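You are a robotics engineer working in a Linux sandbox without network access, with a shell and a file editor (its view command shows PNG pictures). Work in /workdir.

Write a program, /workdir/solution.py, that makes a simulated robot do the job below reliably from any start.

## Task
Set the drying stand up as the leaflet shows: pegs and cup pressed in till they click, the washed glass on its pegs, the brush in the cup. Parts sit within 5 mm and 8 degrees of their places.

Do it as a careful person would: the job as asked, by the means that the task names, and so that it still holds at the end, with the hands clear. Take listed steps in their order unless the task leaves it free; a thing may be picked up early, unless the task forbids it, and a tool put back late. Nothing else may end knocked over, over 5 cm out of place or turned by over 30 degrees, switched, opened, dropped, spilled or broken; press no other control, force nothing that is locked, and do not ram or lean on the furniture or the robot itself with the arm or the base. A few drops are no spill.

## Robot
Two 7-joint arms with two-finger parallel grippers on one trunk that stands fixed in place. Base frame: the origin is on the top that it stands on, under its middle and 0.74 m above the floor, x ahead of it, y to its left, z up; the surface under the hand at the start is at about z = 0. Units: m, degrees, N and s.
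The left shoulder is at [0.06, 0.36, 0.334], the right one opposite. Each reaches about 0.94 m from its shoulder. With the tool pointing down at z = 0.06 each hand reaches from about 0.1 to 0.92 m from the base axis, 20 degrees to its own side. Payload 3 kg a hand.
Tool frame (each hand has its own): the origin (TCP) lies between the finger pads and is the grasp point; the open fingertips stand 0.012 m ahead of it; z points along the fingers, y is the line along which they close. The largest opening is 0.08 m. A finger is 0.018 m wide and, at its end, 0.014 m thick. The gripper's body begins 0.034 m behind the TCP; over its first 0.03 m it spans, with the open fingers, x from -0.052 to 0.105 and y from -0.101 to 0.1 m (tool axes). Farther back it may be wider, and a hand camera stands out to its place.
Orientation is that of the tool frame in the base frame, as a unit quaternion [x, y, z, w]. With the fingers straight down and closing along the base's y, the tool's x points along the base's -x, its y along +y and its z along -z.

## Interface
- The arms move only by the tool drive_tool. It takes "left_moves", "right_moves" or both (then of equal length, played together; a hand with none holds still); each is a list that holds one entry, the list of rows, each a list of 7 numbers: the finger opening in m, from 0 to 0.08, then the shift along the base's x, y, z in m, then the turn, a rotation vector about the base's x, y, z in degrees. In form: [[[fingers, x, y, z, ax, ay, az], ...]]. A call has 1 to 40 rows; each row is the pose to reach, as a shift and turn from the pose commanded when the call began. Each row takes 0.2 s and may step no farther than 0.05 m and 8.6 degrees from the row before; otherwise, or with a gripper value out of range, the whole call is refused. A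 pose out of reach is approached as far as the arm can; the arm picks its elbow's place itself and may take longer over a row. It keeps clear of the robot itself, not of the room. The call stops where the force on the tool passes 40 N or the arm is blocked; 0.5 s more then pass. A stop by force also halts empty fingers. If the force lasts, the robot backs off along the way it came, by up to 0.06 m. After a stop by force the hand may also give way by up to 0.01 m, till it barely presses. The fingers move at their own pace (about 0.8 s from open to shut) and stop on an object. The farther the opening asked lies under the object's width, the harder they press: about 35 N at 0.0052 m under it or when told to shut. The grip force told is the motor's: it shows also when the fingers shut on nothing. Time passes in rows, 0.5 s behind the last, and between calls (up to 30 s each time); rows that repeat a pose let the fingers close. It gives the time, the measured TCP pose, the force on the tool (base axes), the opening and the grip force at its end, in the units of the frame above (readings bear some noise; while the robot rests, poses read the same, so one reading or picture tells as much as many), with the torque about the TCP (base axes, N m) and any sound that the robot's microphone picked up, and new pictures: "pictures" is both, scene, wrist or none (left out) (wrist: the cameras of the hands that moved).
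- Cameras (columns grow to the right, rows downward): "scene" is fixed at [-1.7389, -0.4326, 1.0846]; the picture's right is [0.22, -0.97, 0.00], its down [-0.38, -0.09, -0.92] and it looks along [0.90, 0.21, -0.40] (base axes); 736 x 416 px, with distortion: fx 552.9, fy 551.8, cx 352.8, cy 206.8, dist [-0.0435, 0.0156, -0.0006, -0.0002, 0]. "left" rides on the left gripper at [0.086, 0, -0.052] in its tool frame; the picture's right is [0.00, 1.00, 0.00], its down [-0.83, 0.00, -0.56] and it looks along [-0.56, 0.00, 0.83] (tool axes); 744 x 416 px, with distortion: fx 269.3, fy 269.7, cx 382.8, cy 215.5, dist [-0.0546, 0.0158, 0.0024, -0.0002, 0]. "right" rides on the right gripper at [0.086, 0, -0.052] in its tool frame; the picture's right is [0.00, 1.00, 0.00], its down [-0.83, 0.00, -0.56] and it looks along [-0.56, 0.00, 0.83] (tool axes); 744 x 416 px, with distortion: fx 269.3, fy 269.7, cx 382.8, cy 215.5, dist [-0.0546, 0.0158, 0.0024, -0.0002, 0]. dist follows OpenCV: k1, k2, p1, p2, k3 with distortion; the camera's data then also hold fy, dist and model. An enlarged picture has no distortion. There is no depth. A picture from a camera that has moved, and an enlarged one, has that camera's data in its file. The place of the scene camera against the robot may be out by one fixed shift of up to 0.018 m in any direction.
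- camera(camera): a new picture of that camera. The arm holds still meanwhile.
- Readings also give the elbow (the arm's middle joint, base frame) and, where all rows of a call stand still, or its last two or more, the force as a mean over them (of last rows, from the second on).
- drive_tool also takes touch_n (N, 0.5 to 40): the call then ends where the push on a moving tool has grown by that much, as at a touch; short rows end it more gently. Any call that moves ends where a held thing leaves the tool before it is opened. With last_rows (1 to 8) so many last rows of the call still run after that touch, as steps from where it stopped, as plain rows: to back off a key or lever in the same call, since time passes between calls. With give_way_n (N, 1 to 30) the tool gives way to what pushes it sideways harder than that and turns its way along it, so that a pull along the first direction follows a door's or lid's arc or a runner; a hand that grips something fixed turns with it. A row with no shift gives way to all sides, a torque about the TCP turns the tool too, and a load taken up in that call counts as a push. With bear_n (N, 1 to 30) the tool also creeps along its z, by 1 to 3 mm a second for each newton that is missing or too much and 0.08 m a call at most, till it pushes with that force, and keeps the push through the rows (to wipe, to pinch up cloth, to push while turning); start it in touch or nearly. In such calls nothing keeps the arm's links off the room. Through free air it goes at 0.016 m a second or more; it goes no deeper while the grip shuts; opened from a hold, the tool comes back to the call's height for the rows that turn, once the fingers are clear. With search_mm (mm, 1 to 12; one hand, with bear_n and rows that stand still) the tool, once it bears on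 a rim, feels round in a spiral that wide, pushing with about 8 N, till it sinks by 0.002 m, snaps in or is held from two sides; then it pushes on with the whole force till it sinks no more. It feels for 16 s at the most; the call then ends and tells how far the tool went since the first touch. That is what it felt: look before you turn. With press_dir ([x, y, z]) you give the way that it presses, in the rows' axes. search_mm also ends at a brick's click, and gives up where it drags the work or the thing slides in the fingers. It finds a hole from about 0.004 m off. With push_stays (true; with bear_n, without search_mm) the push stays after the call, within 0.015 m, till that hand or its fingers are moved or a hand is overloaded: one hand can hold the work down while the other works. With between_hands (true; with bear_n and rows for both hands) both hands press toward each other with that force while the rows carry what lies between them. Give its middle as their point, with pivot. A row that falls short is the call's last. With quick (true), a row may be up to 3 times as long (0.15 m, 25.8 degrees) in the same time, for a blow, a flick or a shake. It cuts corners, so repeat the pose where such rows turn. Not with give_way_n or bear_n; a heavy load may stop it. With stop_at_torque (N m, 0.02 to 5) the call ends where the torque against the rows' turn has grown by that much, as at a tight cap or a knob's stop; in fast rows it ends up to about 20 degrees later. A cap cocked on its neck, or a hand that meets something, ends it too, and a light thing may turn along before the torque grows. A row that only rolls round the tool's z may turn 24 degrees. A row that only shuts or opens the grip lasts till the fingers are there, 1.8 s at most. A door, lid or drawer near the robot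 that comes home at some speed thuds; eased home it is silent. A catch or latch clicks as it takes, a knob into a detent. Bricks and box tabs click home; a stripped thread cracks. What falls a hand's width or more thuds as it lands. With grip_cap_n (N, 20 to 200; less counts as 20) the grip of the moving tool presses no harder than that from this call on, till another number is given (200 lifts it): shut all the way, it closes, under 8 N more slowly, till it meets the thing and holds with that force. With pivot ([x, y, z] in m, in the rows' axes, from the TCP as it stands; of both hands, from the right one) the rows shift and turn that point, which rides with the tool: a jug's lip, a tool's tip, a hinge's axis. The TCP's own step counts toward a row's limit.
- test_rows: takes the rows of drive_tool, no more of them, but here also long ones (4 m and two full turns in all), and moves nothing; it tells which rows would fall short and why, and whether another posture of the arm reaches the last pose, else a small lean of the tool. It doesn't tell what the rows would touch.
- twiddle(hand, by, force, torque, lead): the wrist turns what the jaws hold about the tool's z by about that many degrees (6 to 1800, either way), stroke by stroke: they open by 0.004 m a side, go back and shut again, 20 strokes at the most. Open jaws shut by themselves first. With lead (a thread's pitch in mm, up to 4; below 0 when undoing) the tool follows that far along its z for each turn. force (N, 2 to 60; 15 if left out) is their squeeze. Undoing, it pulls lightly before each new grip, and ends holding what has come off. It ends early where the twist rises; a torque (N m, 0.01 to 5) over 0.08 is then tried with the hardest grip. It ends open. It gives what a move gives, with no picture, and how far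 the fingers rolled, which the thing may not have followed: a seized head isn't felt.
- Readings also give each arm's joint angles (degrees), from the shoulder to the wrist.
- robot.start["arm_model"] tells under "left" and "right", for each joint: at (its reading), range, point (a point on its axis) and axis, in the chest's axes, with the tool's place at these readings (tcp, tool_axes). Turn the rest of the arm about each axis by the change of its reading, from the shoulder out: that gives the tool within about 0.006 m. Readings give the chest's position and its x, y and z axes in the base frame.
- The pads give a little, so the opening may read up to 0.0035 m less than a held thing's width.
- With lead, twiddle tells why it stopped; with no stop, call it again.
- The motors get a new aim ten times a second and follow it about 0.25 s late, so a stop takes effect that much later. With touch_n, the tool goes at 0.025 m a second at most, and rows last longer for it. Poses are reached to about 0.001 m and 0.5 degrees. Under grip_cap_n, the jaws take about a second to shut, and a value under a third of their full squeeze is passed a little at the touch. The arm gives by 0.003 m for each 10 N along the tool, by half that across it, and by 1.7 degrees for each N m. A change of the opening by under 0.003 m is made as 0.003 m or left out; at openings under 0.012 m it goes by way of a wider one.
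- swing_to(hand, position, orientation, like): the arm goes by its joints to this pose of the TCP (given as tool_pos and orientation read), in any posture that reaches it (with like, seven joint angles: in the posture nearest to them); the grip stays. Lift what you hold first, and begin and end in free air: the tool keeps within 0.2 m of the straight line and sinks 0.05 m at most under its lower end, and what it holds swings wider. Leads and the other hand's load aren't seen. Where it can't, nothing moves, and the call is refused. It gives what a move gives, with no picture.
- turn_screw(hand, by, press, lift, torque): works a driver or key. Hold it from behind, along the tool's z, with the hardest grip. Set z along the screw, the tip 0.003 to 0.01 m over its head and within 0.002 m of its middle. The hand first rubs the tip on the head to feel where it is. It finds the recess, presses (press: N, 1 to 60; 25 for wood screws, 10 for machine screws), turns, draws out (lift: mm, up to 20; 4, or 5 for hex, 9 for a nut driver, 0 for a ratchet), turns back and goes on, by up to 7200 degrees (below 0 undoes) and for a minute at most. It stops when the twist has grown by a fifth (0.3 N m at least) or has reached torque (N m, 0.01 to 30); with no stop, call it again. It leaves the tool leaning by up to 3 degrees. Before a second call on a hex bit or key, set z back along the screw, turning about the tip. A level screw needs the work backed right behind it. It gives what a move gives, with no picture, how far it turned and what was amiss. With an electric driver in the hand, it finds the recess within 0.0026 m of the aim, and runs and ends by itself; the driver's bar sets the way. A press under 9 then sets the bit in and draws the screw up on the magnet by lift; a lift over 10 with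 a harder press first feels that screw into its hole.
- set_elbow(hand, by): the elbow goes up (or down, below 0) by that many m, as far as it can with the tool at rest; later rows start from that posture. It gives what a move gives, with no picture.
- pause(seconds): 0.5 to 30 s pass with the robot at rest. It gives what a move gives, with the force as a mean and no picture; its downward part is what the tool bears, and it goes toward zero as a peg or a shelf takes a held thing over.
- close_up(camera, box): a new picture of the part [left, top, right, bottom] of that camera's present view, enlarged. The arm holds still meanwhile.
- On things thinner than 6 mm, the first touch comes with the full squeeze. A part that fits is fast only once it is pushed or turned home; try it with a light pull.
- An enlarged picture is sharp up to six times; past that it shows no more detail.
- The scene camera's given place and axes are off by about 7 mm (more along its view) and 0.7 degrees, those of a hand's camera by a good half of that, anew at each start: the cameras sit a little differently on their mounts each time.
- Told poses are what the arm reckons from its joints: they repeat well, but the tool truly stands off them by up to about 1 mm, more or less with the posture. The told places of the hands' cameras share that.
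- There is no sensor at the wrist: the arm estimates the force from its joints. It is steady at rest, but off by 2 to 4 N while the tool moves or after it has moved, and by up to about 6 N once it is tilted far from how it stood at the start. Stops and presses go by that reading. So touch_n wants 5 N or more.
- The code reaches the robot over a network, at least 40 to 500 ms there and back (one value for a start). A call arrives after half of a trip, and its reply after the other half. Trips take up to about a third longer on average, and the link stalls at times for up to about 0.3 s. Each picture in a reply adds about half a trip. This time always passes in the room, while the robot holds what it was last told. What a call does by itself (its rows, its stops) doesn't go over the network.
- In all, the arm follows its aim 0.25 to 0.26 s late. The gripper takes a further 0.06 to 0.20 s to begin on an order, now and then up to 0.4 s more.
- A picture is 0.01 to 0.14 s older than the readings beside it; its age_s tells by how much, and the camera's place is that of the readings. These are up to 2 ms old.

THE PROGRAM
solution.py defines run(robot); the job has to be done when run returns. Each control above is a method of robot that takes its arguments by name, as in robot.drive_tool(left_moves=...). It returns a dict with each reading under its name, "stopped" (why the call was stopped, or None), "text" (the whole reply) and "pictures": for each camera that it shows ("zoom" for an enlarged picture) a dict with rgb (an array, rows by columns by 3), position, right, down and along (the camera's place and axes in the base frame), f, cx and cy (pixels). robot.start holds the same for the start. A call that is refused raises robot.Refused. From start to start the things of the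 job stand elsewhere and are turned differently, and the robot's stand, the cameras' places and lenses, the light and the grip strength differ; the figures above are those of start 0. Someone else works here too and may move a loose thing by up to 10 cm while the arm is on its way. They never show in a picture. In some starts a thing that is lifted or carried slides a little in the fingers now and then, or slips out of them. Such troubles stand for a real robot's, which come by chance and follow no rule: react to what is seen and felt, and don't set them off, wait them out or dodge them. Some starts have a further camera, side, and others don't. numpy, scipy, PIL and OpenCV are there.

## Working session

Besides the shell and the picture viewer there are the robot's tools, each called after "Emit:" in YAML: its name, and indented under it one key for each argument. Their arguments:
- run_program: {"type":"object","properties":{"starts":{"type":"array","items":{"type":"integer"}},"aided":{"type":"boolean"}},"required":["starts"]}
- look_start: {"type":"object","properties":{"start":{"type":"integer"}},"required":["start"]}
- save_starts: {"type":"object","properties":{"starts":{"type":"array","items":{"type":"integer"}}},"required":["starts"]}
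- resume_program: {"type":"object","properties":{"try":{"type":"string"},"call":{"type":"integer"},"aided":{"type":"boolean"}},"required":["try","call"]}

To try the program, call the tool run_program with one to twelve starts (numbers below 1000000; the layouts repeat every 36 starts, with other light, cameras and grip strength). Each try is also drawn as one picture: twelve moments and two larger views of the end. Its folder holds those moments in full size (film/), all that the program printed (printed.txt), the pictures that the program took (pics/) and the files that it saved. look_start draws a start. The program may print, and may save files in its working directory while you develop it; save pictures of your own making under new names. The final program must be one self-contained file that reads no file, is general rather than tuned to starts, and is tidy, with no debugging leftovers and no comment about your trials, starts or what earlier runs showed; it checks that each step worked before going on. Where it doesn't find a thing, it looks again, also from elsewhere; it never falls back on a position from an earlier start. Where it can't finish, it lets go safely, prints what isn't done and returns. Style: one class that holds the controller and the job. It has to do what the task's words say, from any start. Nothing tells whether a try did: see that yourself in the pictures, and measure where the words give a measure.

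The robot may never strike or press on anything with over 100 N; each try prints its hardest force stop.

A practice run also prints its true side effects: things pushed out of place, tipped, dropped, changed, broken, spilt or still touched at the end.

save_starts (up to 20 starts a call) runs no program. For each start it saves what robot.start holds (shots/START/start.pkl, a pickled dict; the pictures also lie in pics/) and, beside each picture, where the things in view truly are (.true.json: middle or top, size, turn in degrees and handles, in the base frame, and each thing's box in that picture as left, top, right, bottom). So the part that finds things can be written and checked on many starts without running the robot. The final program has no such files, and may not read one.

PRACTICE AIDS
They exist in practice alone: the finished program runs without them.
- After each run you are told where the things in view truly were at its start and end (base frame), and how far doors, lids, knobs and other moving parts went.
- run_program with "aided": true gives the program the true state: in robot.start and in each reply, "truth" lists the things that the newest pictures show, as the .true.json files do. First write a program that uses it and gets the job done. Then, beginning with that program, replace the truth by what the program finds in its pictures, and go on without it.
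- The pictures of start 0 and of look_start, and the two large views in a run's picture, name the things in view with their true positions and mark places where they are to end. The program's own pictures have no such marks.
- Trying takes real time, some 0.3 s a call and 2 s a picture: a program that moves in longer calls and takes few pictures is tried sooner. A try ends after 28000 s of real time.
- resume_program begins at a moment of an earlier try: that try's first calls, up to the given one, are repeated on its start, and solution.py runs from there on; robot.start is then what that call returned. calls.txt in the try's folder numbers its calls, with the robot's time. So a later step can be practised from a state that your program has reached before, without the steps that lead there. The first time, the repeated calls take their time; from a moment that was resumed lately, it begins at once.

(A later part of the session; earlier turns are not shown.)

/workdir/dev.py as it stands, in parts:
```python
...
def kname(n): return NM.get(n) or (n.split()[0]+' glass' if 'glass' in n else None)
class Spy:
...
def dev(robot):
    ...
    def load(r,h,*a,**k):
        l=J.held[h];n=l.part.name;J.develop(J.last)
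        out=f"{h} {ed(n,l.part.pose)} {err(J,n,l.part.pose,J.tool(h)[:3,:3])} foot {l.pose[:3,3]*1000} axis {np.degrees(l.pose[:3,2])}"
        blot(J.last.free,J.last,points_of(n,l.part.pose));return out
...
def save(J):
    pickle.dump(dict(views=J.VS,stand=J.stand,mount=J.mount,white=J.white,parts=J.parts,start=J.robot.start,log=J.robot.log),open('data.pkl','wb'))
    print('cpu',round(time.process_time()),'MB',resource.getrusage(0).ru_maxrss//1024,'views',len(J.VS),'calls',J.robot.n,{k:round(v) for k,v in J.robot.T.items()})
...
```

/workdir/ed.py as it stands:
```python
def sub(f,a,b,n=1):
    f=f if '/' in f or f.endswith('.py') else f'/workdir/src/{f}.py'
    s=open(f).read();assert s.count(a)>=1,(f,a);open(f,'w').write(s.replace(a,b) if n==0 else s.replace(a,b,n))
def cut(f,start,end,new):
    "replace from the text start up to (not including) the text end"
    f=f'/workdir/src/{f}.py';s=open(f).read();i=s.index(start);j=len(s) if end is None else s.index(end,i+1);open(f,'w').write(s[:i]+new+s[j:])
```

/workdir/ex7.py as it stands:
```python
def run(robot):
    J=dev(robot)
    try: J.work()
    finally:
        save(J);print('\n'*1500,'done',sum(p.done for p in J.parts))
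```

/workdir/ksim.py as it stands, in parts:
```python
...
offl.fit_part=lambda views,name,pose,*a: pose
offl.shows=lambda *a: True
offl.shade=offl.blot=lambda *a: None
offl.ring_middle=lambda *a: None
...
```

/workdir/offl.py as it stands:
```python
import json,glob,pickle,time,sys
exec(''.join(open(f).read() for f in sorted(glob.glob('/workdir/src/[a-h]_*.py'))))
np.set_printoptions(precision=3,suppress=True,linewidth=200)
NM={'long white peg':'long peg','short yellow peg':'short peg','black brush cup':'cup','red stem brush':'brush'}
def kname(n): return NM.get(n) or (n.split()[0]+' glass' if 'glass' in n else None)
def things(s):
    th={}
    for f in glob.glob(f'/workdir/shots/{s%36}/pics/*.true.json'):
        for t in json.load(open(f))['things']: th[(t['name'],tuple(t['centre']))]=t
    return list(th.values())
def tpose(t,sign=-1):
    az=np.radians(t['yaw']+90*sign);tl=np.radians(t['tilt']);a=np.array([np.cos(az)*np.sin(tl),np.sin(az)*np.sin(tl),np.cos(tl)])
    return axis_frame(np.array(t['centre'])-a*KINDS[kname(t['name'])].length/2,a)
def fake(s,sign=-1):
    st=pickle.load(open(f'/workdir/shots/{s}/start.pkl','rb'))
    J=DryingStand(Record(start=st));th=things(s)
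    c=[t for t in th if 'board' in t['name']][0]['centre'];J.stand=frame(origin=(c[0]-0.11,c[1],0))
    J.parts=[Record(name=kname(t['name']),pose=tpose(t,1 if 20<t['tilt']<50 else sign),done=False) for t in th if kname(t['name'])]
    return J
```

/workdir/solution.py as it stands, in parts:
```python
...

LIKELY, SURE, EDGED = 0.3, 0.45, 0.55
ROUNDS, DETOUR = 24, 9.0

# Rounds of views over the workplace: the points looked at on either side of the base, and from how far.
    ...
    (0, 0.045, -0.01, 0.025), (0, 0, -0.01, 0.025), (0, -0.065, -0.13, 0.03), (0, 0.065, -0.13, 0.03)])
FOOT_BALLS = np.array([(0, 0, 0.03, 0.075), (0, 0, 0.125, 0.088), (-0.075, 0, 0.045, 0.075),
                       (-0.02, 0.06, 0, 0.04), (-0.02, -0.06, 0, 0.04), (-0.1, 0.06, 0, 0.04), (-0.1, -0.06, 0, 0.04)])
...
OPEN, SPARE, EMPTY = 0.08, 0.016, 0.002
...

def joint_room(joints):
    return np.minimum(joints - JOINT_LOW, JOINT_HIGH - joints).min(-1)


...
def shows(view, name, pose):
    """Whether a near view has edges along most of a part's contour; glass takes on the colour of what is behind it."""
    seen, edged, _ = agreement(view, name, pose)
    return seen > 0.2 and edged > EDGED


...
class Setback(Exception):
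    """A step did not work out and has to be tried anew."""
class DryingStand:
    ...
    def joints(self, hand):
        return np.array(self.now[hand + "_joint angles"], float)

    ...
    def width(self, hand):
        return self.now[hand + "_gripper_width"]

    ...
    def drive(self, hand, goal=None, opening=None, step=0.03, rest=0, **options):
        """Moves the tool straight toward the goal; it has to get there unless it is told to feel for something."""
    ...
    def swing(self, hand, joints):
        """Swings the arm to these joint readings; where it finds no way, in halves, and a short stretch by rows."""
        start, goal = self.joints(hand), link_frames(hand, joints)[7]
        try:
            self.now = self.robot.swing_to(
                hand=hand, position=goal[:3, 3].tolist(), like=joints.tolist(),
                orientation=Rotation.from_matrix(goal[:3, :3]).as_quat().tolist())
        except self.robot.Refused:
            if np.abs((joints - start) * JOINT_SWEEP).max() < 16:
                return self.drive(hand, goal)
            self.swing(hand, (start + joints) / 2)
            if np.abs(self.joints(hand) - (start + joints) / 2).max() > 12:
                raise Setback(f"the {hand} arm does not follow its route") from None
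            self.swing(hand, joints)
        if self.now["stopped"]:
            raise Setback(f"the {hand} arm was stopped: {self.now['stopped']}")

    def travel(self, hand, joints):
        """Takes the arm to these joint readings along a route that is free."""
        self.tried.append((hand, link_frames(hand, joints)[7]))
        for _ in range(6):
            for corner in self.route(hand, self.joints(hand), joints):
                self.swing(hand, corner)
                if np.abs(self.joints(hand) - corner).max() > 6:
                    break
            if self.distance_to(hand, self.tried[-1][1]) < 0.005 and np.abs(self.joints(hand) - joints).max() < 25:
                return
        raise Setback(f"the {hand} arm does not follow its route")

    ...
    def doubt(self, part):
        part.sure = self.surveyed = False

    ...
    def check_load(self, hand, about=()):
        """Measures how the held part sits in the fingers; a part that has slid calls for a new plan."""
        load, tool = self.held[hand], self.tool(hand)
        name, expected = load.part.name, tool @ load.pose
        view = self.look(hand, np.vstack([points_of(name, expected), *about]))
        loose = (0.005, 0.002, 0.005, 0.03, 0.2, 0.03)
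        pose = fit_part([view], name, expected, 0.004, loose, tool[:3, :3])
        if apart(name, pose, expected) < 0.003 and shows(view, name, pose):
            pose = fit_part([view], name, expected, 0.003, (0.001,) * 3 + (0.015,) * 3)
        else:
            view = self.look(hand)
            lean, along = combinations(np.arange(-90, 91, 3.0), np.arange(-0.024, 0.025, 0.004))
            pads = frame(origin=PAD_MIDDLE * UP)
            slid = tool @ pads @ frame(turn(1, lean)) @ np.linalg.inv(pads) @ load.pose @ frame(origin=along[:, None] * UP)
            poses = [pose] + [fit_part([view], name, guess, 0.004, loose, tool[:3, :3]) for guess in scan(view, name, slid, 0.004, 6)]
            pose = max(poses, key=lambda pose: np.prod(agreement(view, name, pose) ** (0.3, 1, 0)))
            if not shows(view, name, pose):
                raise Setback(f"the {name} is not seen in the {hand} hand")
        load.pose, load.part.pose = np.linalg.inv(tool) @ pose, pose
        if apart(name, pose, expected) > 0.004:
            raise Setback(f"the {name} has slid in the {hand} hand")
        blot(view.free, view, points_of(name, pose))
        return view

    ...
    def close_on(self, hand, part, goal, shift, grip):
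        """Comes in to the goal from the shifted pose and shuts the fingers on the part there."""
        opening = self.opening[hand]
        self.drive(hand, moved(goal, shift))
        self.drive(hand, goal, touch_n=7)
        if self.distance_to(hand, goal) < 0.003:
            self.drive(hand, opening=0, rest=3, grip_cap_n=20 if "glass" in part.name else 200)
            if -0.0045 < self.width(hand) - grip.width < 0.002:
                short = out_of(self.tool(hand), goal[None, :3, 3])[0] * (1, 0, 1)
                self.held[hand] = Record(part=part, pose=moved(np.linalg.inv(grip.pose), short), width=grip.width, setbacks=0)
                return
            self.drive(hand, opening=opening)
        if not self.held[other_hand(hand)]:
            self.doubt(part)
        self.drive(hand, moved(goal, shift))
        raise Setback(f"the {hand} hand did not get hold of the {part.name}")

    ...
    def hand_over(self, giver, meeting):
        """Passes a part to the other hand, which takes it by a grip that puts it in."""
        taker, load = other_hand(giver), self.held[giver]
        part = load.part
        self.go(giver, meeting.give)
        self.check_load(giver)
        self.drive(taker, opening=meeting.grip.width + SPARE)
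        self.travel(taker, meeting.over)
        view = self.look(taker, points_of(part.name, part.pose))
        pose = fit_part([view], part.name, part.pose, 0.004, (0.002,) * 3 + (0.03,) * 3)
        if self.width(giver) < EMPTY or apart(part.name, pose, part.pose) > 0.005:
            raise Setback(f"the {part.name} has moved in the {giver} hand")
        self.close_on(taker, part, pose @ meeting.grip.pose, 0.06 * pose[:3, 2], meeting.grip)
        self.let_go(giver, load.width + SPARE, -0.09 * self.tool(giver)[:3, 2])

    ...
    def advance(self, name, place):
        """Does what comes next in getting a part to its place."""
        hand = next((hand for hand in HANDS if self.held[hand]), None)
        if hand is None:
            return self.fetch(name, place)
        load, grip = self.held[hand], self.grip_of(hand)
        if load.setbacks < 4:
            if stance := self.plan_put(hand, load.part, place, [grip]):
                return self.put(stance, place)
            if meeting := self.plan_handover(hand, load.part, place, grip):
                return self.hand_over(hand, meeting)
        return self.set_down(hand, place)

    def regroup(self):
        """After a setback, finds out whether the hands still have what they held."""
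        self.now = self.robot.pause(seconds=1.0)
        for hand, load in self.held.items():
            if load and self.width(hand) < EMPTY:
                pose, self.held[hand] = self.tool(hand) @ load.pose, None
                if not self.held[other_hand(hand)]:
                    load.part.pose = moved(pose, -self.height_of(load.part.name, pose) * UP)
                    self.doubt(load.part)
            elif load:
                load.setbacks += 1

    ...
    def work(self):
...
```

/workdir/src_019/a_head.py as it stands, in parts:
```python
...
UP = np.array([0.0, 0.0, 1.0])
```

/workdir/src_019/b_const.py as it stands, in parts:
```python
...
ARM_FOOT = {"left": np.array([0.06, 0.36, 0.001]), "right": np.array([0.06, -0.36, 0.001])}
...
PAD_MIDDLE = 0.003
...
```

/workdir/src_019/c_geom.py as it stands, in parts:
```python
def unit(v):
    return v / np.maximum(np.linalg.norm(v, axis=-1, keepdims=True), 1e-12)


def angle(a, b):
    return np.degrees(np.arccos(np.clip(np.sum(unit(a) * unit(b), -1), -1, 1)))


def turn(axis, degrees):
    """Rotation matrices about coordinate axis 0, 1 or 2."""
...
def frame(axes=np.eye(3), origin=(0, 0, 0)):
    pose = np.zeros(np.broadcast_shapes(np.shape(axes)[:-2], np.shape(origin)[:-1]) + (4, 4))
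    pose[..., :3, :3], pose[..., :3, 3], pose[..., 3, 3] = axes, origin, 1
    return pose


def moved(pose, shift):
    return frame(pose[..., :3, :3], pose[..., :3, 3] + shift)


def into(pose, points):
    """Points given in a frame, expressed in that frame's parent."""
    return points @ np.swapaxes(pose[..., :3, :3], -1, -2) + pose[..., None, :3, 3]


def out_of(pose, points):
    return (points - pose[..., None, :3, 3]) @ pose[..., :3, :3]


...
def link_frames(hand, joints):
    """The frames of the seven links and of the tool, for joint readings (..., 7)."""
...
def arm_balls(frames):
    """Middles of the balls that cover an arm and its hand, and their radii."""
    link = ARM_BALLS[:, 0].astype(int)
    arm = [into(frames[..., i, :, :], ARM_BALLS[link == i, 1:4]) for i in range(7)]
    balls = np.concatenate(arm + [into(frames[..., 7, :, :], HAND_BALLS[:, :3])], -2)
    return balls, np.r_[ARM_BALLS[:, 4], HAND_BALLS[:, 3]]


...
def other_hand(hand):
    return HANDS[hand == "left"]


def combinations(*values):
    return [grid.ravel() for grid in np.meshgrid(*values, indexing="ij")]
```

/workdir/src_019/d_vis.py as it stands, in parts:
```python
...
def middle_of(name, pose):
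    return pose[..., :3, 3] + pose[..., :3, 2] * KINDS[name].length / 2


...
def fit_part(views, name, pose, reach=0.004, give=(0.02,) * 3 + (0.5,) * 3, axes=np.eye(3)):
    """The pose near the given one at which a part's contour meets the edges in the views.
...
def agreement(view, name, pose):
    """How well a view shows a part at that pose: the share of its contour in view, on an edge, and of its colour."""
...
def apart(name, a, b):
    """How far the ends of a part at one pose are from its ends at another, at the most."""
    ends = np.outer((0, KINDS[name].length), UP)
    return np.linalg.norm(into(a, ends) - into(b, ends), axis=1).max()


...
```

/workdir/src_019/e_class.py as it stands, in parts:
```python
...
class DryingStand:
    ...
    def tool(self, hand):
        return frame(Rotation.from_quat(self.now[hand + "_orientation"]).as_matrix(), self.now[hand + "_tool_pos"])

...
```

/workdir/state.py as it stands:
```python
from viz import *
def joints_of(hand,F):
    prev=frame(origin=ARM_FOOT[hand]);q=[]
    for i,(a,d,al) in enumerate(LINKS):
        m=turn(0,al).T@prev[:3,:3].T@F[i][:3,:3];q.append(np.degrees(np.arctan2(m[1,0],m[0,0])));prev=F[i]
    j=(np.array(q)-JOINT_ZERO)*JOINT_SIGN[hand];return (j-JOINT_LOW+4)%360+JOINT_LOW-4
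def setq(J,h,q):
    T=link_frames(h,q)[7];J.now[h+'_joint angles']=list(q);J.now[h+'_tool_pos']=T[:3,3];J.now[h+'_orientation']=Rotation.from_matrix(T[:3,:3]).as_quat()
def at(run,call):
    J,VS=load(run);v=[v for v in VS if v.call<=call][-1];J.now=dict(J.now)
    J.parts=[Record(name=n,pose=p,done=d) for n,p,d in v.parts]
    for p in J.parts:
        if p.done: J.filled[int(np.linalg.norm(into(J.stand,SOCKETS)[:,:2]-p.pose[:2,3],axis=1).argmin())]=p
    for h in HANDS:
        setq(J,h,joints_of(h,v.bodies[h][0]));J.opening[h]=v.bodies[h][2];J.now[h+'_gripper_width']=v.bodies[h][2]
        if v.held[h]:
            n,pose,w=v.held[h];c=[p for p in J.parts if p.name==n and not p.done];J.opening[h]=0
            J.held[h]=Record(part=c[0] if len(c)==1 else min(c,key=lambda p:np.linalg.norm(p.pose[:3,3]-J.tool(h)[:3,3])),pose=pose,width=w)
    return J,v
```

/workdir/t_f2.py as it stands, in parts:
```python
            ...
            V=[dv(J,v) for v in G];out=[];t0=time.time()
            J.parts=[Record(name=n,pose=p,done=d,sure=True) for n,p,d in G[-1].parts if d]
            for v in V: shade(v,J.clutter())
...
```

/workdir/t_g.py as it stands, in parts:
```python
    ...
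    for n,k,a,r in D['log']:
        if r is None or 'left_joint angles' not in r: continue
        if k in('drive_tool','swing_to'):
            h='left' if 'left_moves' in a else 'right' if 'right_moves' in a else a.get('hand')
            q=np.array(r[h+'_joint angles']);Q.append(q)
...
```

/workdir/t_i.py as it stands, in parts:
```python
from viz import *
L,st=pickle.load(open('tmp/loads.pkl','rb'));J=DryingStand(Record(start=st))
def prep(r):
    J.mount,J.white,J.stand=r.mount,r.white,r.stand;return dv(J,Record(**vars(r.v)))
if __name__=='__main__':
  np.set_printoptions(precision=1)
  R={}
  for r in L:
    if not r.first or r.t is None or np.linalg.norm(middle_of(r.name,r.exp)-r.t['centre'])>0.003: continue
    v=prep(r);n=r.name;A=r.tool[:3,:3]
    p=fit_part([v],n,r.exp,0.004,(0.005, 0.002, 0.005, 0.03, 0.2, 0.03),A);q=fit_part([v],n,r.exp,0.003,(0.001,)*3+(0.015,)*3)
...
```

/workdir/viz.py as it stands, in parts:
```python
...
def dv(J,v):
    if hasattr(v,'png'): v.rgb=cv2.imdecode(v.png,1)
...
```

```bash
cd /workdir; cat > t_k.py <<'E'
from offl import *
C=pickle.load(open('tmp/c0.pkl','rb'))+pickle.load(open('tmp/c1.pkl','rb'))
def errs(c,p):
    d=p[:3,3]-c.true[:3,3];ax=c.true[:3,2];al=d@ax
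    return np.linalg.norm(d-al*ax)*1000,abs(al)*1000,angle(p[:3,2],ax)
def pick(c,m0,k,pw):
    sc=[a[1]*a[0]**pw*(a[0]>0.2)+(m0 if i==0 else 0)-k*min(apart(c.name,p,c.exp),0.02) for i,(p,a) in enumerate(c.c)]
    return c.c[int(np.argmax(sc))]
for m0,k,pw in [(0,0,0.3),(0.04,0,0.3),(0.08,0,0.3),(0.04,3,0.3),(0.04,3,0),(0.04,3,0.15),(0.04,6,0.15),(0.08,3,0.15),(0.06,0,0.1),(0.02,3,0.1)]:
    row=[]
    for sel in (lambda c:c.kind=='none',lambda c:c.kind!='none'):
        E=np.array([errs(c,pick(c,m0,k,pw)[0]) for c in C if sel(c)])
        row+=[(E[:,0]>2).mean(),(E[:,0]>4).mean(),(E[:,1]>3).mean(),(E[:,2]>4).mean()]
    print(m0,k,pw,np.array(row))
for c in C:
    p,a=pick(c,0.04,3,0.15);e=errs(c,p)
    if e[0]>4 or e[1]>4 or e[2]>5: print(c.run,c.call,c.name,c.kind,round(c.a),round(c.d*1000),np.array(e).round(1),a[:2].round(2),'best avail',np.array(min(errs(c,p) for p,_ in c.c)).round(1))
E
python t_k.py
```

```text
0 0 0.3 [0.035 0.016 0.019 0.045 0.309 0.203 0.224 0.251]
0.04 0 0.3 [0.021 0.008 0.008 0.024 0.309 0.203 0.227 0.251]
0.08 0 0.3 [0.013 0.005 0.003 0.011 0.309 0.203 0.224 0.251]
0.04 3 0.3 [0.013 0.    0.003 0.013 0.293 0.189 0.221 0.229]
0.04 3 0 [0.011 0.    0.    0.008 0.291 0.187 0.213 0.237]
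0.04 3 0.15 [0.013 0.    0.003 0.013 0.293 0.184 0.221 0.232]
0.04 6 0.15 [0.011 0.    0.    0.005 0.288 0.184 0.216 0.229]
0.08 3 0.15 [0.005 0.    0.    0.005 0.293 0.181 0.221 0.232]
0.06 0 0.1 [0.019 0.005 0.005 0.016 0.304 0.195 0.219 0.243]
0.02 3 0.1 [0.013 0.    0.    0.013 0.285 0.176 0.213 0.227]
017_start1 36 long peg both -21 9 [7.7 6.5 0.3] [0.66 0.57] best avail [ 3.7  1.1 20.8]
017_start1 47 long peg rot 24 0 [29.   6.5 23.4] [0.77 0.19] best avail [16.9  1.2 11.5]
017_start1 140 short peg both 4 9 [11.1 18.2 61.9] [0.64 0.63] best avail [ 5.5 25.3 43.7]
017_start1 233 blue glass both 18 9 [4.1 7.3 3.6] [0.8  0.79] best avail [3.6 6.7 1.2]
017_start1 287 purple glass both 3 8 [ 4.1 17.4 62.4] [0.59 0.67] best avail [ 3.4  3.7 31.9]
017_start1 299 purple glass rot -19 0 [5.7 5.9 7.2] [0.63 0.85] best avail [4.7 4.5 6.9]
017_start2 61 long peg rot -15 0 [ 8.4  4.  28.6] [0.68 0.91] best avail [1.2 1.9 4.3]
017_start2 280 blue glass rot -23 0 [5.5 9.4 4.6] [0.82 0.78] best avail [5.5 9.4 4.6]
018_start0 79 long peg shift 0 10 [4.9 3.2 3.6] [0.77 0.73] best avail [ 0.1 10.1  0.2]
018_start0 98 long peg shift 0 8 [ 8.4 17.1 41.9] [0.85 0.29] best avail [3.8 4.3 3.2]
018_start0 210 short peg both 22 8 [10.7 19.7 64.9] [0.67 0.67] best avail [ 2.5  3.5 25.8]
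018_start0 394 purple glass both 4 8 [4.2 5.7 4.7] [0.54 0.68] best avail [3.3 7.5 4. ]
018_start0 414 pink glass both -10 5 [2.3 1.9 5. ] [0.56 0.87] best avail [2.3 1.9 5. ]
018_start2 152 short peg shift 0 9 [ 8.8 19.  57.4] [0.73 0.48] best avail [ 2.4 23.3 33.6]
018_start2 218 short peg shift 0 8 [4.2 3.1 4.8] [0.53 0.71] best avail [ 4.2  0.6 31.7]
018_start2 347 orange glass rot 18 0 [19.1  5.3 28.5] [0.47 0.82] best avail [7.  8.5 4.8]
018_start2 365 purple glass both 21 3 [12.3  8.6 20.3] [0.36 0.9 ] best avail [ 4.4 11.  21. ]
018_start2 381 purple glass shift 0 10 [3.3 2.7 7.2] [0.54 0.81] best avail [0.1 9.2 0. ]
018_start26 73 long peg both 20 9 [5.3 3.1 0.3] [0.36 0.44] best avail [ 1.5  1.1 25.7]
018_start26 207 short peg rot 15 0 [2.7 0.3 6. ] [0.53 0.9 ] best avail [0.3 0.  0.5]
018_start26 317 short peg both 7 8 [ 5.6  8.9 21.7] [0.51 0.62] best avail [ 5.6  8.9 21.7]
018_start3 41 long peg shift 0 7 [12.8  7.7 63.2] [0.38 0.5 ] best avail [ 5.2 16.8 32.7]
018_start3 159 short peg both 23 6 [4.6 2.5 5.6] [0.52 0.71] best avail [4.6 2.5 5.6]
018_start30 370 blue glass rot -17 0 [2.6 4.6 0.2] [0.69 0.89] best avail [2.6 4.6 0.2]
018_start30 418 orange glass rot -22 0 [15.1  2.9 22.4] [0.38 0.89] best avail [2.2 7.2 2.4]
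018_start30 441 purple glass rot 6 0 [1.7 0.8 5.6] [0.5  0.88] best avail [1.7 0.8 5.6]
018_start30 461 pink glass rot -16 0 [3.5 3.5 6.2] [0.57 0.81] best avail [3.5 3.5 6.2]
018_start4 70 long peg both -6 8 [8.  0.1 0.2] [0.56 0.52] best avail [ 7.3 22.6  0.1]
018_start4 316 brush shift 0 10 [3.9 4.4 2.3] [0.75 0.78] best avail [0.2 9.2 0. ]
019_start1 66 long peg both -19 5 [ 3.  21.3 16.9] [0.88 0.4 ] best avail [ 2.2  1.6 18.5]
019_start1 231 blue glass rot -21 0 [4.  7.1 4.2] [0.79 0.8 ] best avail [3.4 6.8 3.7]
019_start1 270 orange glass both -9 8 [11.7 10.4 26.2] [0.52 0.86] best avail [ 1.  11.1  0.4]
019_start26 40 long peg both -11 10 [ 9.9  1.6 48.7] [0.39 0.41] best avail [ 6.1  3.2 13.5]
019_start26 115 cup both 10 7 [6.4 0.4 9.5] [0.57 0.82] best avail [ 5.6  0.1 13.4]
019_start26 190 short peg both 21 7 [6.9 3.8 3.1] [0.65 0.53] best avail [ 1.1  2.1 17.5]
019_start26 240 blue glass shift 0 6 [4.8 8.7 3.3] [0.78 0.85] best avail [0.5 6.2 0.2]
019_start26 490 pink glass both -13 3 [2.4 2.5 6.9] [0.53 0.89] best avail [2.4 2.5 6.9]
019_start3 78 long peg rot -14 0 [ 6.5  6.  28.1] [0.68 0.8 ] best avail [0.1 2.4 3.5]
019_start3 131 cup both 21 6 [2.7 0.6 9.3] [0.77 0.97] best avail [ 0.9 20.6  9.2]
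019_start3 207 short peg both -17 9 [ 4.7  0.8 11.2] [0.59 0.67] best avail [ 4.7  0.8 11.2]
019_start3 277 green glass shift 0 7 [4.8 8.1 4.2] [0.56 0.7 ] best avail [0.4 7.2 0.2]
019_start3 296 blue glass both 11 9 [ 4.9 10.6  2.6] [0.59 0.91] best avail [ 4.9 10.6  2.6]
019_start9 40 long peg rot 17 0 [2.9 1.5 9.4] [0.63 0.89] best avail [2.9 1.5 9.4]
019_start9 101 cup shift 0 8 [12.6  0.6 12.5] [0.51 0.69] best avail [3.8 4.  9. ]
019_start9 198 short peg shift 0 9 [ 4.6  9.2 18.6] [0.61 0.67] best avail [ 4.6  9.2 18.6]
019_start9 296 orange glass both 5 6 [ 7.   9.6 14.1] [0.69 0.86] best avail [2.1 5.2 4.3]
019_start9 319 purple glass shift 0 6 [3.4 4.3 1.9] [0.51 0.85] best avail [0.2 5.5 0.1]
017_start1 40 long peg shift 0 5 [7.4 4.6 3.6] [0.81 0.61] best avail [0.9 1.  4.4]
017_start1 66 long peg both -12 3 [ 3.8  1.9 11.7] [0.66 0.59] best avail [ 1.2  0.9 12.4]
017_start1 106 cup both -5 7 [14.5  1.5 19.7] [0.55 0.48] best avail [ 5.6 12.  11. ]
017_start1 147 short peg shift 0 9 [2.5 2.3 9. ] [0.54 0.88] best avail [2.5 2.3 9. ]
017_start1 215 green glass both 3 7 [3.  4.4 2.5] [0.58 0.78] best avail [2.1 7.4 2.1]
017_start1 230 blue glass shift 0 8 [3.9 8.  2.6] [0.79 0.77] best avail [0.3 8.2 0.4]
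017_start1 268 orange glass rot -17 0 [6.6 5.6 8.6] [0.64 0.75] best avail [6.6 5.6 8.6]
017_start1 292 purple glass both -25 4 [15.3 14.4 80.9] [0.45 0.69] best avail [ 2.9 16.  27.8]
017_start1 323 pink glass both -12 7 [1.2 1.3 8.5] [0.66 0.9 ] best avail [1.2 1.3 8.5]
017_start2 68 long peg shift 0 7 [ 5.8 10.2  0.5] [0.51 0.44] best avail [ 2.4 24.  62.9]
017_start2 143 cup both 7 9 [32.1 24.9 50. ] [0.76 0.84] best avail [0.  0.1 0.2]
017_start2 171 short peg shift 0 6 [17.3 13.9 11.3] [0.64 0.52] best avail [5.6 1.8 0.2]
017_start2 238 short peg shift 0 5 [0.8 4.3 6.8] [0.41 0.91] best avail [0.8 4.3 6.8]
017_start2 262 green glass both -20 7 [5.3 8.2 7. ] [0.55 0.76] best avail [3.9 5.7 1.9]
017_start2 277 blue glass shift 0 8 [4.5 9.5 0.7] [0.78 0.75] best avail [0.6 8.2 0.2]
017_start2 282 blue glass both -20 6 [58.4 29.2 50.1] [0.45 0.89] best avail [2.2 3.4 3.1]
017_start4 39 long peg shift 0 8 [6.2 0.4 0.3] [0.71 0.6 ] best avail [6.2 0.4 0.3]
018_start0 181 short peg shift 0 5 [1.9 5.  5.7] [0.58 0.53] best avail [1.9 5.  5.7]
018_start0 196 short peg both -22 5 [2.6 1.3 7.4] [0.54 0.89] best avail [2.6 1.3 7.4]
018_start2 185 short peg none 0 0 [3.5 1.  7.8] [0.7  0.95] best avail [0. 0. 0.]
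018_start2 185 short peg shift 0 9 [16.8  5.7 53.3] [0.61 0.93] best avail [ 2.2 26.8 14.6]
018_start2 349 orange glass both -25 4 [18.3  6.3 29.2] [0.47 0.89] best avail [ 3.1  3.1 10.4]
018_start2 379 purple glass shift 0 6 [2.8 1.7 7.6] [0.53 0.83] best avail [0.9 6.  0.2]
018_start2 396 pink glass rot 11 0 [3.4 1.2 7.3] [0.64 0.81] best avail [2.5 0.5 7.3]
018_start26 41 long peg rot 24 0 [ 6.5  3.3 23.1] [0.64 0.63] best avail [ 5.7  4.8 16.9]
018_start26 104 cup both -25 8 [6.6 5.4 4.7] [0.48 0.73] best avail [ 2.9  4.7 23.5]
018_start26 397 blue glass rot -10 0 [4.9 9.  5.2] [0.81 0.82] best avail [4.9 9.  5.2]
018_start26 455 purple glass both 8 7 [2.7 1.5 7.5] [0.56 0.84] best avail [2.7 1.5 7.5]
018_start30 301 short peg shift 0 8 [2.6 0.5 6.1] [0.54 0.92] best avail [0.1 7.8 1. ]
018_start30 368 blue glass both -9 7 [4.  5.9 5.1] [0.69 0.77] best avail [4.  5.9 5.1]
018_start4 184 short peg shift 0 6 [14.6 12.2 56. ] [0.64 0.74] best avail [3.3 6.2 5.1]
018_start4 361 orange glass both -5 5 [13.1  9.3 25.7] [0.36 0.78] best avail [0.9 6.1 1.2]
018_start4 379 purple glass rot 18 0 [3.1 1.2 7.9] [0.59 0.83] best avail [3.1 1.2 7.9]
019_start1 97 cup both -17 10 [21.8  5.8 32.8] [0.62 0.36] best avail [ 8.1 17.6  9.8]
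019_start1 233 blue glass both 18 8 [4.8 8.3 5.4] [0.81 0.82] best avail [3.  5.2 2.5]
019_start1 253 brush both 6 9 [2.8 5.5 1.1] [0.75 0.75] best avail [2.8 5.5 1.1]
019_start1 335 purple glass shift 0 7 [ 5.9 10.2 11.2] [0.69 0.83] best avail [0.4 7.  0.3]
019_start26 71 long peg shift 0 10 [ 3.8 28.3 50.5] [0.9  0.36] best avail [ 3.8 28.3 50.5]
019_start26 160 short peg both 12 8 [ 5.7  9.1 21.9] [0.59 0.58] best avail [ 5.7  9.1 21.9]
019_start26 238 blue glass both -24 2 [47.1 36.1 49.9] [0.4  0.98] best avail [4.4 8.1 3.6]
019_start26 281 orange glass both -7 8 [2.8 2.2 5.7] [0.56 0.79] best avail [2.8 2.2 5.7]
019_start26 299 purple glass rot -14 0 [7.  7.1 6.2] [0.64 0.81] best avail [ 4.   2.2 11.3]
019_start26 478 pink glass rot 19 0 [0.1 0.7 5.6] [0.68 0.97] best avail [0.1 0.7 5.6]
019_start3 77 long peg none 0 0 [ 2.2  6.  14. ] [0.71 0.82] best avail [0. 0. 0.]
019_start3 81 long peg both 10 2 [ 3.7  1.4 11.1] [0.71 0.84] best avail [ 1.7 17.  33.2]
019_start3 160 short peg both 10 7 [12.1 15.4 58.1] [0.64 0.7 ] best avail [2.2 7.7 8.7]
019_start3 245 short peg shift 0 10 [10.7 26.2 61.1] [0.76 0.43] best avail [ 3.1  8.2 22.7]
019_start3 279 green glass shift 0 7 [4.1 7.  1.9] [0.53 0.76] best avail [0.3 7.2 0.2]
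019_start3 298 blue glass both -25 6 [ 8.4 11.5  5.7] [0.6  0.92] best avail [6.  9.8 7.4]
019_start9 71 long peg both -5 6 [1.8 6.5 6.8] [0.67 0.34] best avail [1.8 6.5 6.8]
019_start9 233 green glass both 23 7 [5. 8. 3.] [0.73 0.7 ] best avail [4.  6.4 1. ]
019_start9 256 blue glass both 20 4 [4.6 8.  5. ] [0.8  0.83] best avail [1.8 8.1 0.4]
019_start9 298 orange glass shift 0 7 [ 5.6  9.1 12.9] [0.68 0.87] best avail [0.1 7.4 0.1]
019_start9 318 purple glass shift 0 10 [ 5.7  6.2 10.1] [0.68 0.84] best avail [0.2 9.5 0.1]
019_start9 337 pink glass shift 0 7 [6.8 6.6 9.6] [0.68 0.74] best avail [0.4 6.9 0.1]
```

```bash
cd /workdir; cat > t_l.py <<'E'
from t_i import *
np.set_printoptions(precision=1)
for r in L:
    if r.t is None: continue
    e=np.array(r.t['centre'])-middle_of(r.name,r.exp);tl=angle(r.exp[:3,2],UP)
    if np.linalg.norm(e)>0.0027 or abs(tl-r.t['tilt'])>4: print(r.run,r.v.call,r.name[:6],'true-exp world',e*1000,'tool',e@r.tool[:3,:3]*1000,'along %.1f'%(e@r.exp[:3,2]*1000),'tilt %.0f'%tl,r.t['tilt'],'axis in tool',r.exp[:3,2]@r.tool[:3,:3])
E
python t_l.py | grep -v "start26 4[0-4]"; grep -h "left the tool" runs/01[789]*/printed.txt | grep -v SETBACK | cut -c1-100
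```

```text
017_start2 109 long p true-exp world [ 0.  -2.2 -2.2] tool [ 2.   1.3 -1.9] along 1.4 tilt 75 75 axis in tool [-0.3 -0.  -1. ]
017_start2 129 cup true-exp world [-0.9  1.   2.6] tool [-1.8 -0.8 -2.2] along 1.2 tilt 89 90 axis in tool [-1.  -0.   0.3]
017_start2 159 short  true-exp world [ 0.5 -0.1  2.9] tool [ 0.6 -0.1 -2.9] along -0.6 tilt 91 90 axis in tool [-1.  0.  0.]
018_start0 289 blue g true-exp world [-0.1 -2.   2.1] tool [ 2.   0.1 -2.1] along 2.1 tilt 0 0 axis in tool [-0.  0. -1.]
018_start0 371 orange true-exp world [-0.1  0.8  3.4] tool [ 0.6  0.5 -3.4] along 3.4 tilt 0 0 axis in tool [-0.  0. -1.]
018_start0 373 orange true-exp world [-0.9  0.5  2.9] tool [ 1.  -0.2 -2.9] along 2.9 tilt 0 0 axis in tool [ 0. -0. -1.]
018_start2 122 cup true-exp world [ 2.   2.2 -1.5] tool [ 2.3 -0.2 -2.4] along -2.8 tilt 35 36 axis in tool [-1.  -0.   0.3]
018_start2 295 green  true-exp world [-0.3  1.7  2.4] tool [ 1.7 -0.3 -2.4] along 2.4 tilt 1 1 axis in tool [ 0. -0. -1.]
018_start2 309 blue g true-exp world [-0.3 -0.8 -2.8] tool [-0.9 -0.1  2.8] along -2.8 tilt 0 1 axis in tool [-0. -0. -1.]
018_start2 311 blue g true-exp world [ 0.4 -1.1 -2.4] tool [-1.   0.7  2.4] along -2.4 tilt 0 1 axis in tool [-0. -0. -1.]
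018_start3 71 long p true-exp world [0.5 0.1 2.8] tool [ 1.3 -0.9 -2.4] along 0.9 tilt 75 75 axis in tool [ 0. -1.  0.]
018_start3 223 short  true-exp world [-9.9 20.5 -5.1] tool [22.7 -0.6  5.3] along -23.3 tilt 75 106 axis in tool [-1.   0.  -0.3]
018_start3 224 short  true-exp world [-9.9 20.5 -5.1] tool [22.7 -0.6  5.3] along -23.3 tilt 75 106 axis in tool [-1.   0.  -0.3]
018_start30 114 long p true-exp world [1.6 0.6 2.3] tool [ 1.6  0.8 -2.2] along 0.8 tilt 75 74 axis in tool [-0.  1.  0.]
018_start30 281 short  true-exp world [-0.1  3.7  3.3] tool [ 2.4  0.  -4.3] along -2.4 tilt 75 72 axis in tool [-1. -0.  0.]
018_start30 295 short  true-exp world [-1.9  2.9 -2.6] tool [-3.5  0.2  2.6] along -2.6 tilt 0 3 axis in tool [-0. -0. -1.]
018_start30 296 short  true-exp world [-1.9  2.9 -2.6] tool [-3.5  0.2  2.6] along -2.6 tilt 0 3 axis in tool [-0. -0. -1.]
018_start30 375 blue g true-exp world [ 0.   2.6 -2.5] tool [-2.6  0.6  2.4] along -2.5 tilt 0 3 axis in tool [ 0.  0. -1.]
018_start30 377 blue g true-exp world [ 1.1  2.1 -2.2] tool [-2.4 -0.5  2.1] along -2.2 tilt 0 3 axis in tool [ 0.  0. -1.]
018_start4 215 green  true-exp world [ 1.5 -3.1  7. ] tool [ 3.4 -0.7 -7. ] along 7.0 tilt 0 1 axis in tool [-0. -0. -1.]
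018_start4 217 green  true-exp world [ 0.6 -2.9  6.5] tool [ 2.9  0.3 -6.5] along 6.5 tilt 1 1 axis in tool [-0.  0. -1.]
   [73] swing_to right {} t=141.5 [474.2 -57.4 163.2] F [-0.1, 2.2, -1.0] w 0.0 26.4 stopped (right 
END the right arm was stopped: stopped (right hand): the held thing left the tool; the commanded pos
   [266] drive left [] [ 273.4 -289.   182. ] F [0.5, -1.1, -0.6] w 0.0 27.2 the held thing left the
   [109] swing right [] [194.4 171.3 112.3] F [2.5, -0.6, -0.3] w 0.0113 0.0 stopped (right hand): t
```

```bash
cd /workdir; cat > t_j.py <<'E'
from t_i import *
np.set_printoptions(precision=1)
def cands(view,name,expected,tool):
    pads = tool @ frame(origin=PAD_MIDDLE * UP)
    lean, x, z = combinations((-12, -6, 0, 6, 12), (-0.004, 0, 0.004), (-0.005, 0, 0.004, 0.008))
    slid = pads @ frame(turn(1, lean), np.column_stack([x, 0 * x, z])) @ np.linalg.inv(pads) @ expected
    poses=[fit_part([view], name, expected, 0.003, (0.001,) * 3 + (0.015,) * 3)]+[fit_part([view], name, g, 0.003, (0.002,0.001,0.002,0.015,0.05,0.015), tool[:3, :3]) for g in slid]
    return [(p,agreement(view,name,p)) for p in poses]
if __name__=='__main__':
  rng=np.random.default_rng(int(sys.argv[1]));out=[];t0=time.time()
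  for r in L[int(sys.argv[1])::2]:
    if r.t is None or np.linalg.norm(middle_of(r.name,r.exp)-r.t['centre'])>0.0025 or not r.first: continue
    v=prep(r);n=r.name;T=r.tool;true=fit_part([v], n, r.exp, 0.003, (0.001,) * 3 + (0.015,) * 3)
    pads=T@frame(origin=PAD_MIDDLE*UP)
    for kind_ in ('none',rng.choice(['rot','shift','both'])):
        a=rng.choice([-1,1])*rng.uniform(2,12)*(kind_ in('rot','both'));d=rng.uniform(0.002,0.008)*(kind_ in('shift','both'))
        g=unit(UP-T[:3,1]*T[2,1])
        exp=r.exp if kind_=='none' else moved(pads@frame(turn(1,a))@np.linalg.inv(pads)@r.exp,d*g)
        out.append(Record(run=r.run,call=v.call,name=n,kind=kind_,a=a,d=d,true=true,exp=exp,tool=T,c=cands(v,n,exp,T)))
  pickle.dump(out,open(f'tmp/c{sys.argv[1]}.pkl','wb'));print(len(out),time.time()-t0)
E
export OPENBLAS_NUM_THREADS=1; (timeout 570 python t_j.py 0 & timeout 570 python t_j.py 1; wait); sed -i '/^for c in C:/,$d' t_k.py; cat >> t_k.py <<'E'
print('tight edged percentiles none/slid',np.percentile([c.c[0][1][1] for c in C if c.kind=='none'],[1,5,10,25,50]),np.percentile([c.c[0][1][1] for c in C if c.kind!='none' and max(errs(c,c.c[0][0])[:2])>3],[50,75,90,95,99]))
E
python t_k.py
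```

```text
180 166.0530161857605
204 176.64550018310547
0 0 0.3 [0.073 0.01  0.036 0.25  0.062 0.005 0.031 0.177]
0.04 0 0.3 [0.042 0.    0.016 0.073 0.068 0.005 0.031 0.177]
0.08 0 0.3 [0.021 0.    0.005 0.026 0.068 0.    0.026 0.177]
0.04 3 0.3 [0.026 0.    0.005 0.036 0.073 0.    0.031 0.141]
0.04 3 0 [0.016 0.    0.01  0.031 0.062 0.005 0.021 0.099]
0.04 3 0.15 [0.026 0.    0.005 0.036 0.073 0.    0.031 0.125]
0.04 6 0.15 [0.026 0.    0.005 0.031 0.089 0.01  0.026 0.099]
0.08 3 0.15 [0.016 0.    0.005 0.016 0.078 0.    0.031 0.125]
0.06 0 0.1 [0.026 0.    0.005 0.036 0.078 0.005 0.026 0.146]
0.02 3 0.1 [0.026 0.    0.016 0.068 0.078 0.005 0.036 0.125]
tight edged percentiles none/slid [0.608 0.738 0.79  0.846 0.899] [0.42  0.559 0.66  0.699 0.756]
```

```bash
cd /workdir; for f in runs/01[789]*/printed.txt; do grep -A3 "hand_over" $f | grep close_on | grep -o " e0\.[0-9]*"; done | sort | head -12 | tr '\n' ' '; echo; for f in runs/019*/printed.txt; do grep -A3 "] take" $f | grep close_on | grep -o " e0\.[0-9]*"; done | sort | head -12 | tr '\n' ' '; echo; grep -h " sits " runs/01[89]*/printed.txt | grep -o " e0\.[0-9]*" | sort | head -8 | tr '\n' ' '
cat > t_g2.py <<'E'
from offl import *
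np.set_printoptions(precision=0)
D=pickle.load(open('runs/019_start26/data.pkl','rb'))
def rep(h,q,tag):
    F=link_frames(h,q);T=F[7];P=out_of(frame(origin=ARM_FOOT['right']),into(T,np.array([(0,y,z) for y in(-0.1,0.1) for z in(-0.04,-0.1,-0.15)]+[(0.093,0,-0.065)])))
    print(tag,h,'hand corner points rel. to the right foot: r,az,z',[(round(np.hypot(*p[:2])*1000),round(np.degrees(np.arctan2(p[1],p[0]))),round(p[2]*1000)) for p in P if np.hypot(*p[:2])<0.15])
for run,cs in (('019_start26',(311,341,326,356,396)),('019_start1',(285,)),('019_start3',(290,))):
  D=pickle.load(open(f'runs/{run}/data.pkl','rb'))
  for n,k,a,r in D['log']:
    if n in cs:
        h='left' if 'left_moves' in a else 'right';rep(h,np.array(r[h+'_joint angles']),n)
E
python t_g2.py
```

```text
 e0.19  e0.25  e0.28  e0.29  e0.30  e0.30  e0.32  e0.33  e0.34  e0.34  e0.35  e0.41 
 e0.57  e0.59  e0.63  e0.66  e0.66  e0.68  e0.71  e0.73  e0.73  e0.74  e0.75  e0.75 
 e0.60  e0.67  e0.69  e0.71  e0.73  e0.74  e0.78  e0.78 311 left hand corner points rel. to the right foot: r,az,z [(112, 23, 72)]
326 right hand corner points rel. to the right foot: r,az,z [(112, 22, 58)]
341 left hand corner points rel. to the right foot: r,az,z [(113, 23, 71)]
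356 right hand corner points rel. to the right foot: r,az,z [(113, 22, 58)]
396 left hand corner points rel. to the right foot: r,az,z [(143, 30, 76), (149, 33, 135)]
285 left hand corner points rel. to the right foot: r,az,z [(127, 23, 71), (130, 26, 131), (133, 28, 180)]
290 right hand corner points rel. to the right foot: r,az,z [(120, 84, 153)]
```

```bash
cd /workdir; cat > t_m.py <<'E'
from viz import *
rows=[]
for f in sorted(glob.glob('runs/01[789]*/data.pkl')):
    run=f.split('/')[1];J,VS=load(run)
    for i,v in enumerate(VS):
        if v.caller!='hand_over': continue
        g=other_hand(v.hand);n,pose,w=v.held[g];dv(J,v);exp=v.bodies[g][1]@pose
        p=fit_part([v],n,exp,0.004,(0.002,)*3+(0.03,)*3);a=agreement(v,n,p)
        ts=[t for t in v.truth or [] if kname(t['name'])==n];e=min([np.linalg.norm(middle_of(n,p)-t['centre']) for t in ts],default=np.nan)
        rows.append((a[1],run,v.call,n,a[0],apart(n,p,exp)*1000,e*1000));v.rgb=v.tone=v.cue=None
rows.sort();print(len(rows))
for r in rows[:12]: print('%.2f %s %d %s seen %.2f apart %.1f trueerr %.1f'%r)
print(np.percentile([r[4] for r in rows],[0,10,50]),np.percentile([r[5] for r in rows],[50,90,100]))
for run,cs in (('019_start26',(311,341,326,356,396)),('019_start1',(285,)),('019_start3',(290,))):
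  D=pickle.load(open(f'runs/{run}/data.pkl','rb'))
  for n,k,a,r in D['log']:
    if n in cs:
        h='left' if 'left_moves' in a else 'right';b,rad=arm_balls(link_frames(h,np.array(r[h+'_joint angles'])))
        print(n,[round(1000*(np.linalg.norm(b[28:]-ARM_FOOT['right']-z*UP,axis=1)-rad[28:]).min()) for z in (0.03,0.05,0.07,0.09,0.125)])
E
python t_m.py
```

```text
73
0.48 019_start26 418 pink glass seen 0.70 apart 0.9 trueerr 10.6
0.52 019_start26 193 short peg seen 0.68 apart 0.8 trueerr 1.5
0.54 019_start26 430 pink glass seen 0.52 apart 0.8 trueerr 11.4
0.61 018_start30 284 short peg seen 0.65 apart 0.6 trueerr 4.2
0.66 019_start3 84 long peg seen 0.50 apart 1.8 trueerr 1.9
0.69 018_start26 350 short peg seen 0.70 apart 0.9 trueerr 1.8
0.71 019_start26 406 pink glass seen 0.56 apart 1.3 trueerr 10.9
0.75 018_start0 70 long peg seen 0.54 apart 1.8 trueerr 0.8
0.75 017_start4 45 long peg seen 0.56 apart 1.0 trueerr 1.8
0.75 018_start2 126 cup seen 0.44 apart 1.6 trueerr 2.5
0.77 019_start9 74 long peg seen 0.45 apart 1.4 trueerr 1.2
0.77 018_start4 73 long peg seen 0.54 apart 1.1 trueerr 1.4
[0.289 0.348 0.588] [1.292 2.21  2.704]
311 [107, 105, 104, 103, 106]
326 [105, 106, 103, 103, 110]
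341 [107, 106, 105, 103, 107]
356 [106, 106, 104, 104, 111]
396 [120, 115, 110, 107, 108]
285 [115, 107, 102, 100, 102]
290 [145, 133, 123, 115, 107]
```

```bash
cd /workdir; cat > p.py <<'E'
from ed import *
sub('b_const','FOOT_BALLS = np.array([(0, 0, 0.03, 0.075),','FOOT_BALLS = np.array([(0, 0, 0.03, 0.096),')
sub('b_const','''LIKELY, SURE, EDGED = 0.3, 0.45, 0.55
ROUNDS, DETOUR = 24, 9.0
''','''# How like a part a match has to be to count and to be beyond doubt; how much of a contour lies on edges if it shows, and plainly.
LIKELY, SURE = 0.3, 0.45
EDGED, PLAIN = 0.55, 0.8

# The moves allowed for one step, the setbacks after which a held part is put down, and the cost of doing so.
ROUNDS, TRIES, DETOUR = 30, 4, 9.0
''')
sub('c_geom','''def joint_room(joints):''','''def posture_gap(hand, a, b):
    """How far the links of an arm at the joint readings a are from where they are at b, at the most."""
    return np.linalg.norm((link_frames(hand, a) - link_frames(hand, b))[:, :3, 3], axis=1).max()


def joint_room(joints):''')
sub('e_class','if np.abs(self.joints(hand) - (start + joints) / 2).max() > 12:','if posture_gap(hand, self.joints(hand), (start + joints) / 2) > 0.04:')
sub('e_class','if np.abs(self.joints(hand) - corner).max() > 6:','if posture_gap(hand, self.joints(hand), corner) > 0.02:')
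sub('e_class','< 0.005 and np.abs(self.joints(hand) - joints).max() < 25:','< 0.005 and posture_gap(hand, self.joints(hand), joints) < 0.07:')
cut('g_job','        loose = (0.005','        load.pose, load.part.pose =','''        pose = fit_part([view], name, expected, 0.003, (0.001,) * 3 + (0.015,) * 3)
        if agreement(view, name, pose)[1] < PLAIN:
            pads = tool @ frame(origin=PAD_MIDDLE * UP)
            lean, x, z = combinations((-14, -7, 0, 7, 14), (-0.004, 0, 0.004), (-0.005, 0, 0.004, 0.008))
            slid = pads @ frame(turn(1, lean), np.column_stack([x, 0 * x, z])) @ np.linalg.inv(pads) @ expected
            fits = [fit_part([view], name, guess, 0.003, (0.002, 0.001, 0.002, 0.015, 0.05, 0.015), tool[:3, :3]) for guess in slid]
            pose = max([pose] + fits, key=lambda fit: agreement(view, name, fit)[1] + 0.05 * (fit is pose) - 3 * apart(name, fit, expected))
        if not shows(view, name, pose):
            raise Setback(f"the {name} is not seen in the {hand} hand")
''')
sub('g_job','''                self.held[hand] = Record(part=part, pose=moved(np.linalg.inv(grip.pose), short), width=grip.width, setbacks=0)
''','''                self.held[hand] = Record(part=part, pose=moved(np.linalg.inv(grip.pose), short), width=grip.width,
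                                         tries=0 if grip.skew else TRIES)
''')
sub('g_job','''        if not self.held[other_hand(hand)]:
            self.doubt(part)
        self.drive(hand, moved(goal, shift))
''','''        self.tried += [(hand, goal)] * 2
        if not self.held[other_hand(hand)]:
            self.doubt(part)
        self.drive(hand, moved(goal, shift))
''')
sub('g_job','if load.setbacks < 4:','if load.tries > 0:')
sub('g_job','load.setbacks += 1','load.tries -= 1')
sub('g_job','if self.width(giver) < EMPTY or apart(part.name, pose, part.pose) > 0.005:','if self.width(giver) < EMPTY or not shows(view, part.name, pose) or apart(part.name, pose, part.pose) > 0.005:')
sub('state.py','pose=pose,width=w)','pose=pose,width=w,tries=3)')
sub('state.py','pose=p,done=d)','pose=p,done=d,sure=True)')
open('ex7.py','w').write('''def run(robot):
    import sys
    out,sys.stdout=sys.stdout,open('log.txt','w')
    J=dev(robot)
    try: J.work()
    finally:
        save(J);sys.stdout.close();sys.stdout=out;L=open('log.txt').read()
        print('done',sum(p.done for p in J.parts),'setbacks',L.count('SETBACK'),*[l for l in L.split('\\n') if l.startswith(('Stopped','The '))])
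''')
sub('ksim.py',"offl.shows=lambda *a: True","offl.shows=lambda *a: True\noffl.agreement=lambda *a: np.ones(3)")
E
python p.py; export OPENBLAS_NUM_THREADS=1; (timeout 570 python ksim.py 26 1 3 30 > tmp/k1.txt 2>&1 & timeout 570 python ksim.py 0 29 20 24 27 > tmp/k2.txt 2>&1; wait); cat tmp/k1.txt tmp/k2.txt | cut -c1-220;  cat src/[a-h]_*.py dev.py ex7.py > solution.py; rm -rf src_020; cp -r src src_020
```

```text
26 -1 None 57s 84sw lon lLIFT0 H (9s 8sw); pin lLIFT8 S l3 H (5s 10sw);
1 -1 None 26s 88sw pur lLIFT4 S r4 H (8s 17sw);
3 -1 None 39s 93sw cup rP11 H (5s 12sw); sho rPLIFT3 S l3 H (11s 15sw); blu r11 (7s 6sw);
30 -1 None 30s 98sw sho rLIFT6 S r3 H (5s 15sw); blu lLIFT10 S l4 H (5s 16sw);
0 -1 None 59s 81sw cup lLIFT10 S <left arm has no free route> S l6 H (26s 18sw);
29 -1 None 24s 77sw
20 -1 None 24s 78sw sho r9 H (2s 11sw); ora lLIFT4 (2s 4sw);
24 -1 None 27s 86sw pin r16 H (3s 11sw);
27 -1 None 25s 65sw sho r15 H (4s 9sw);
```

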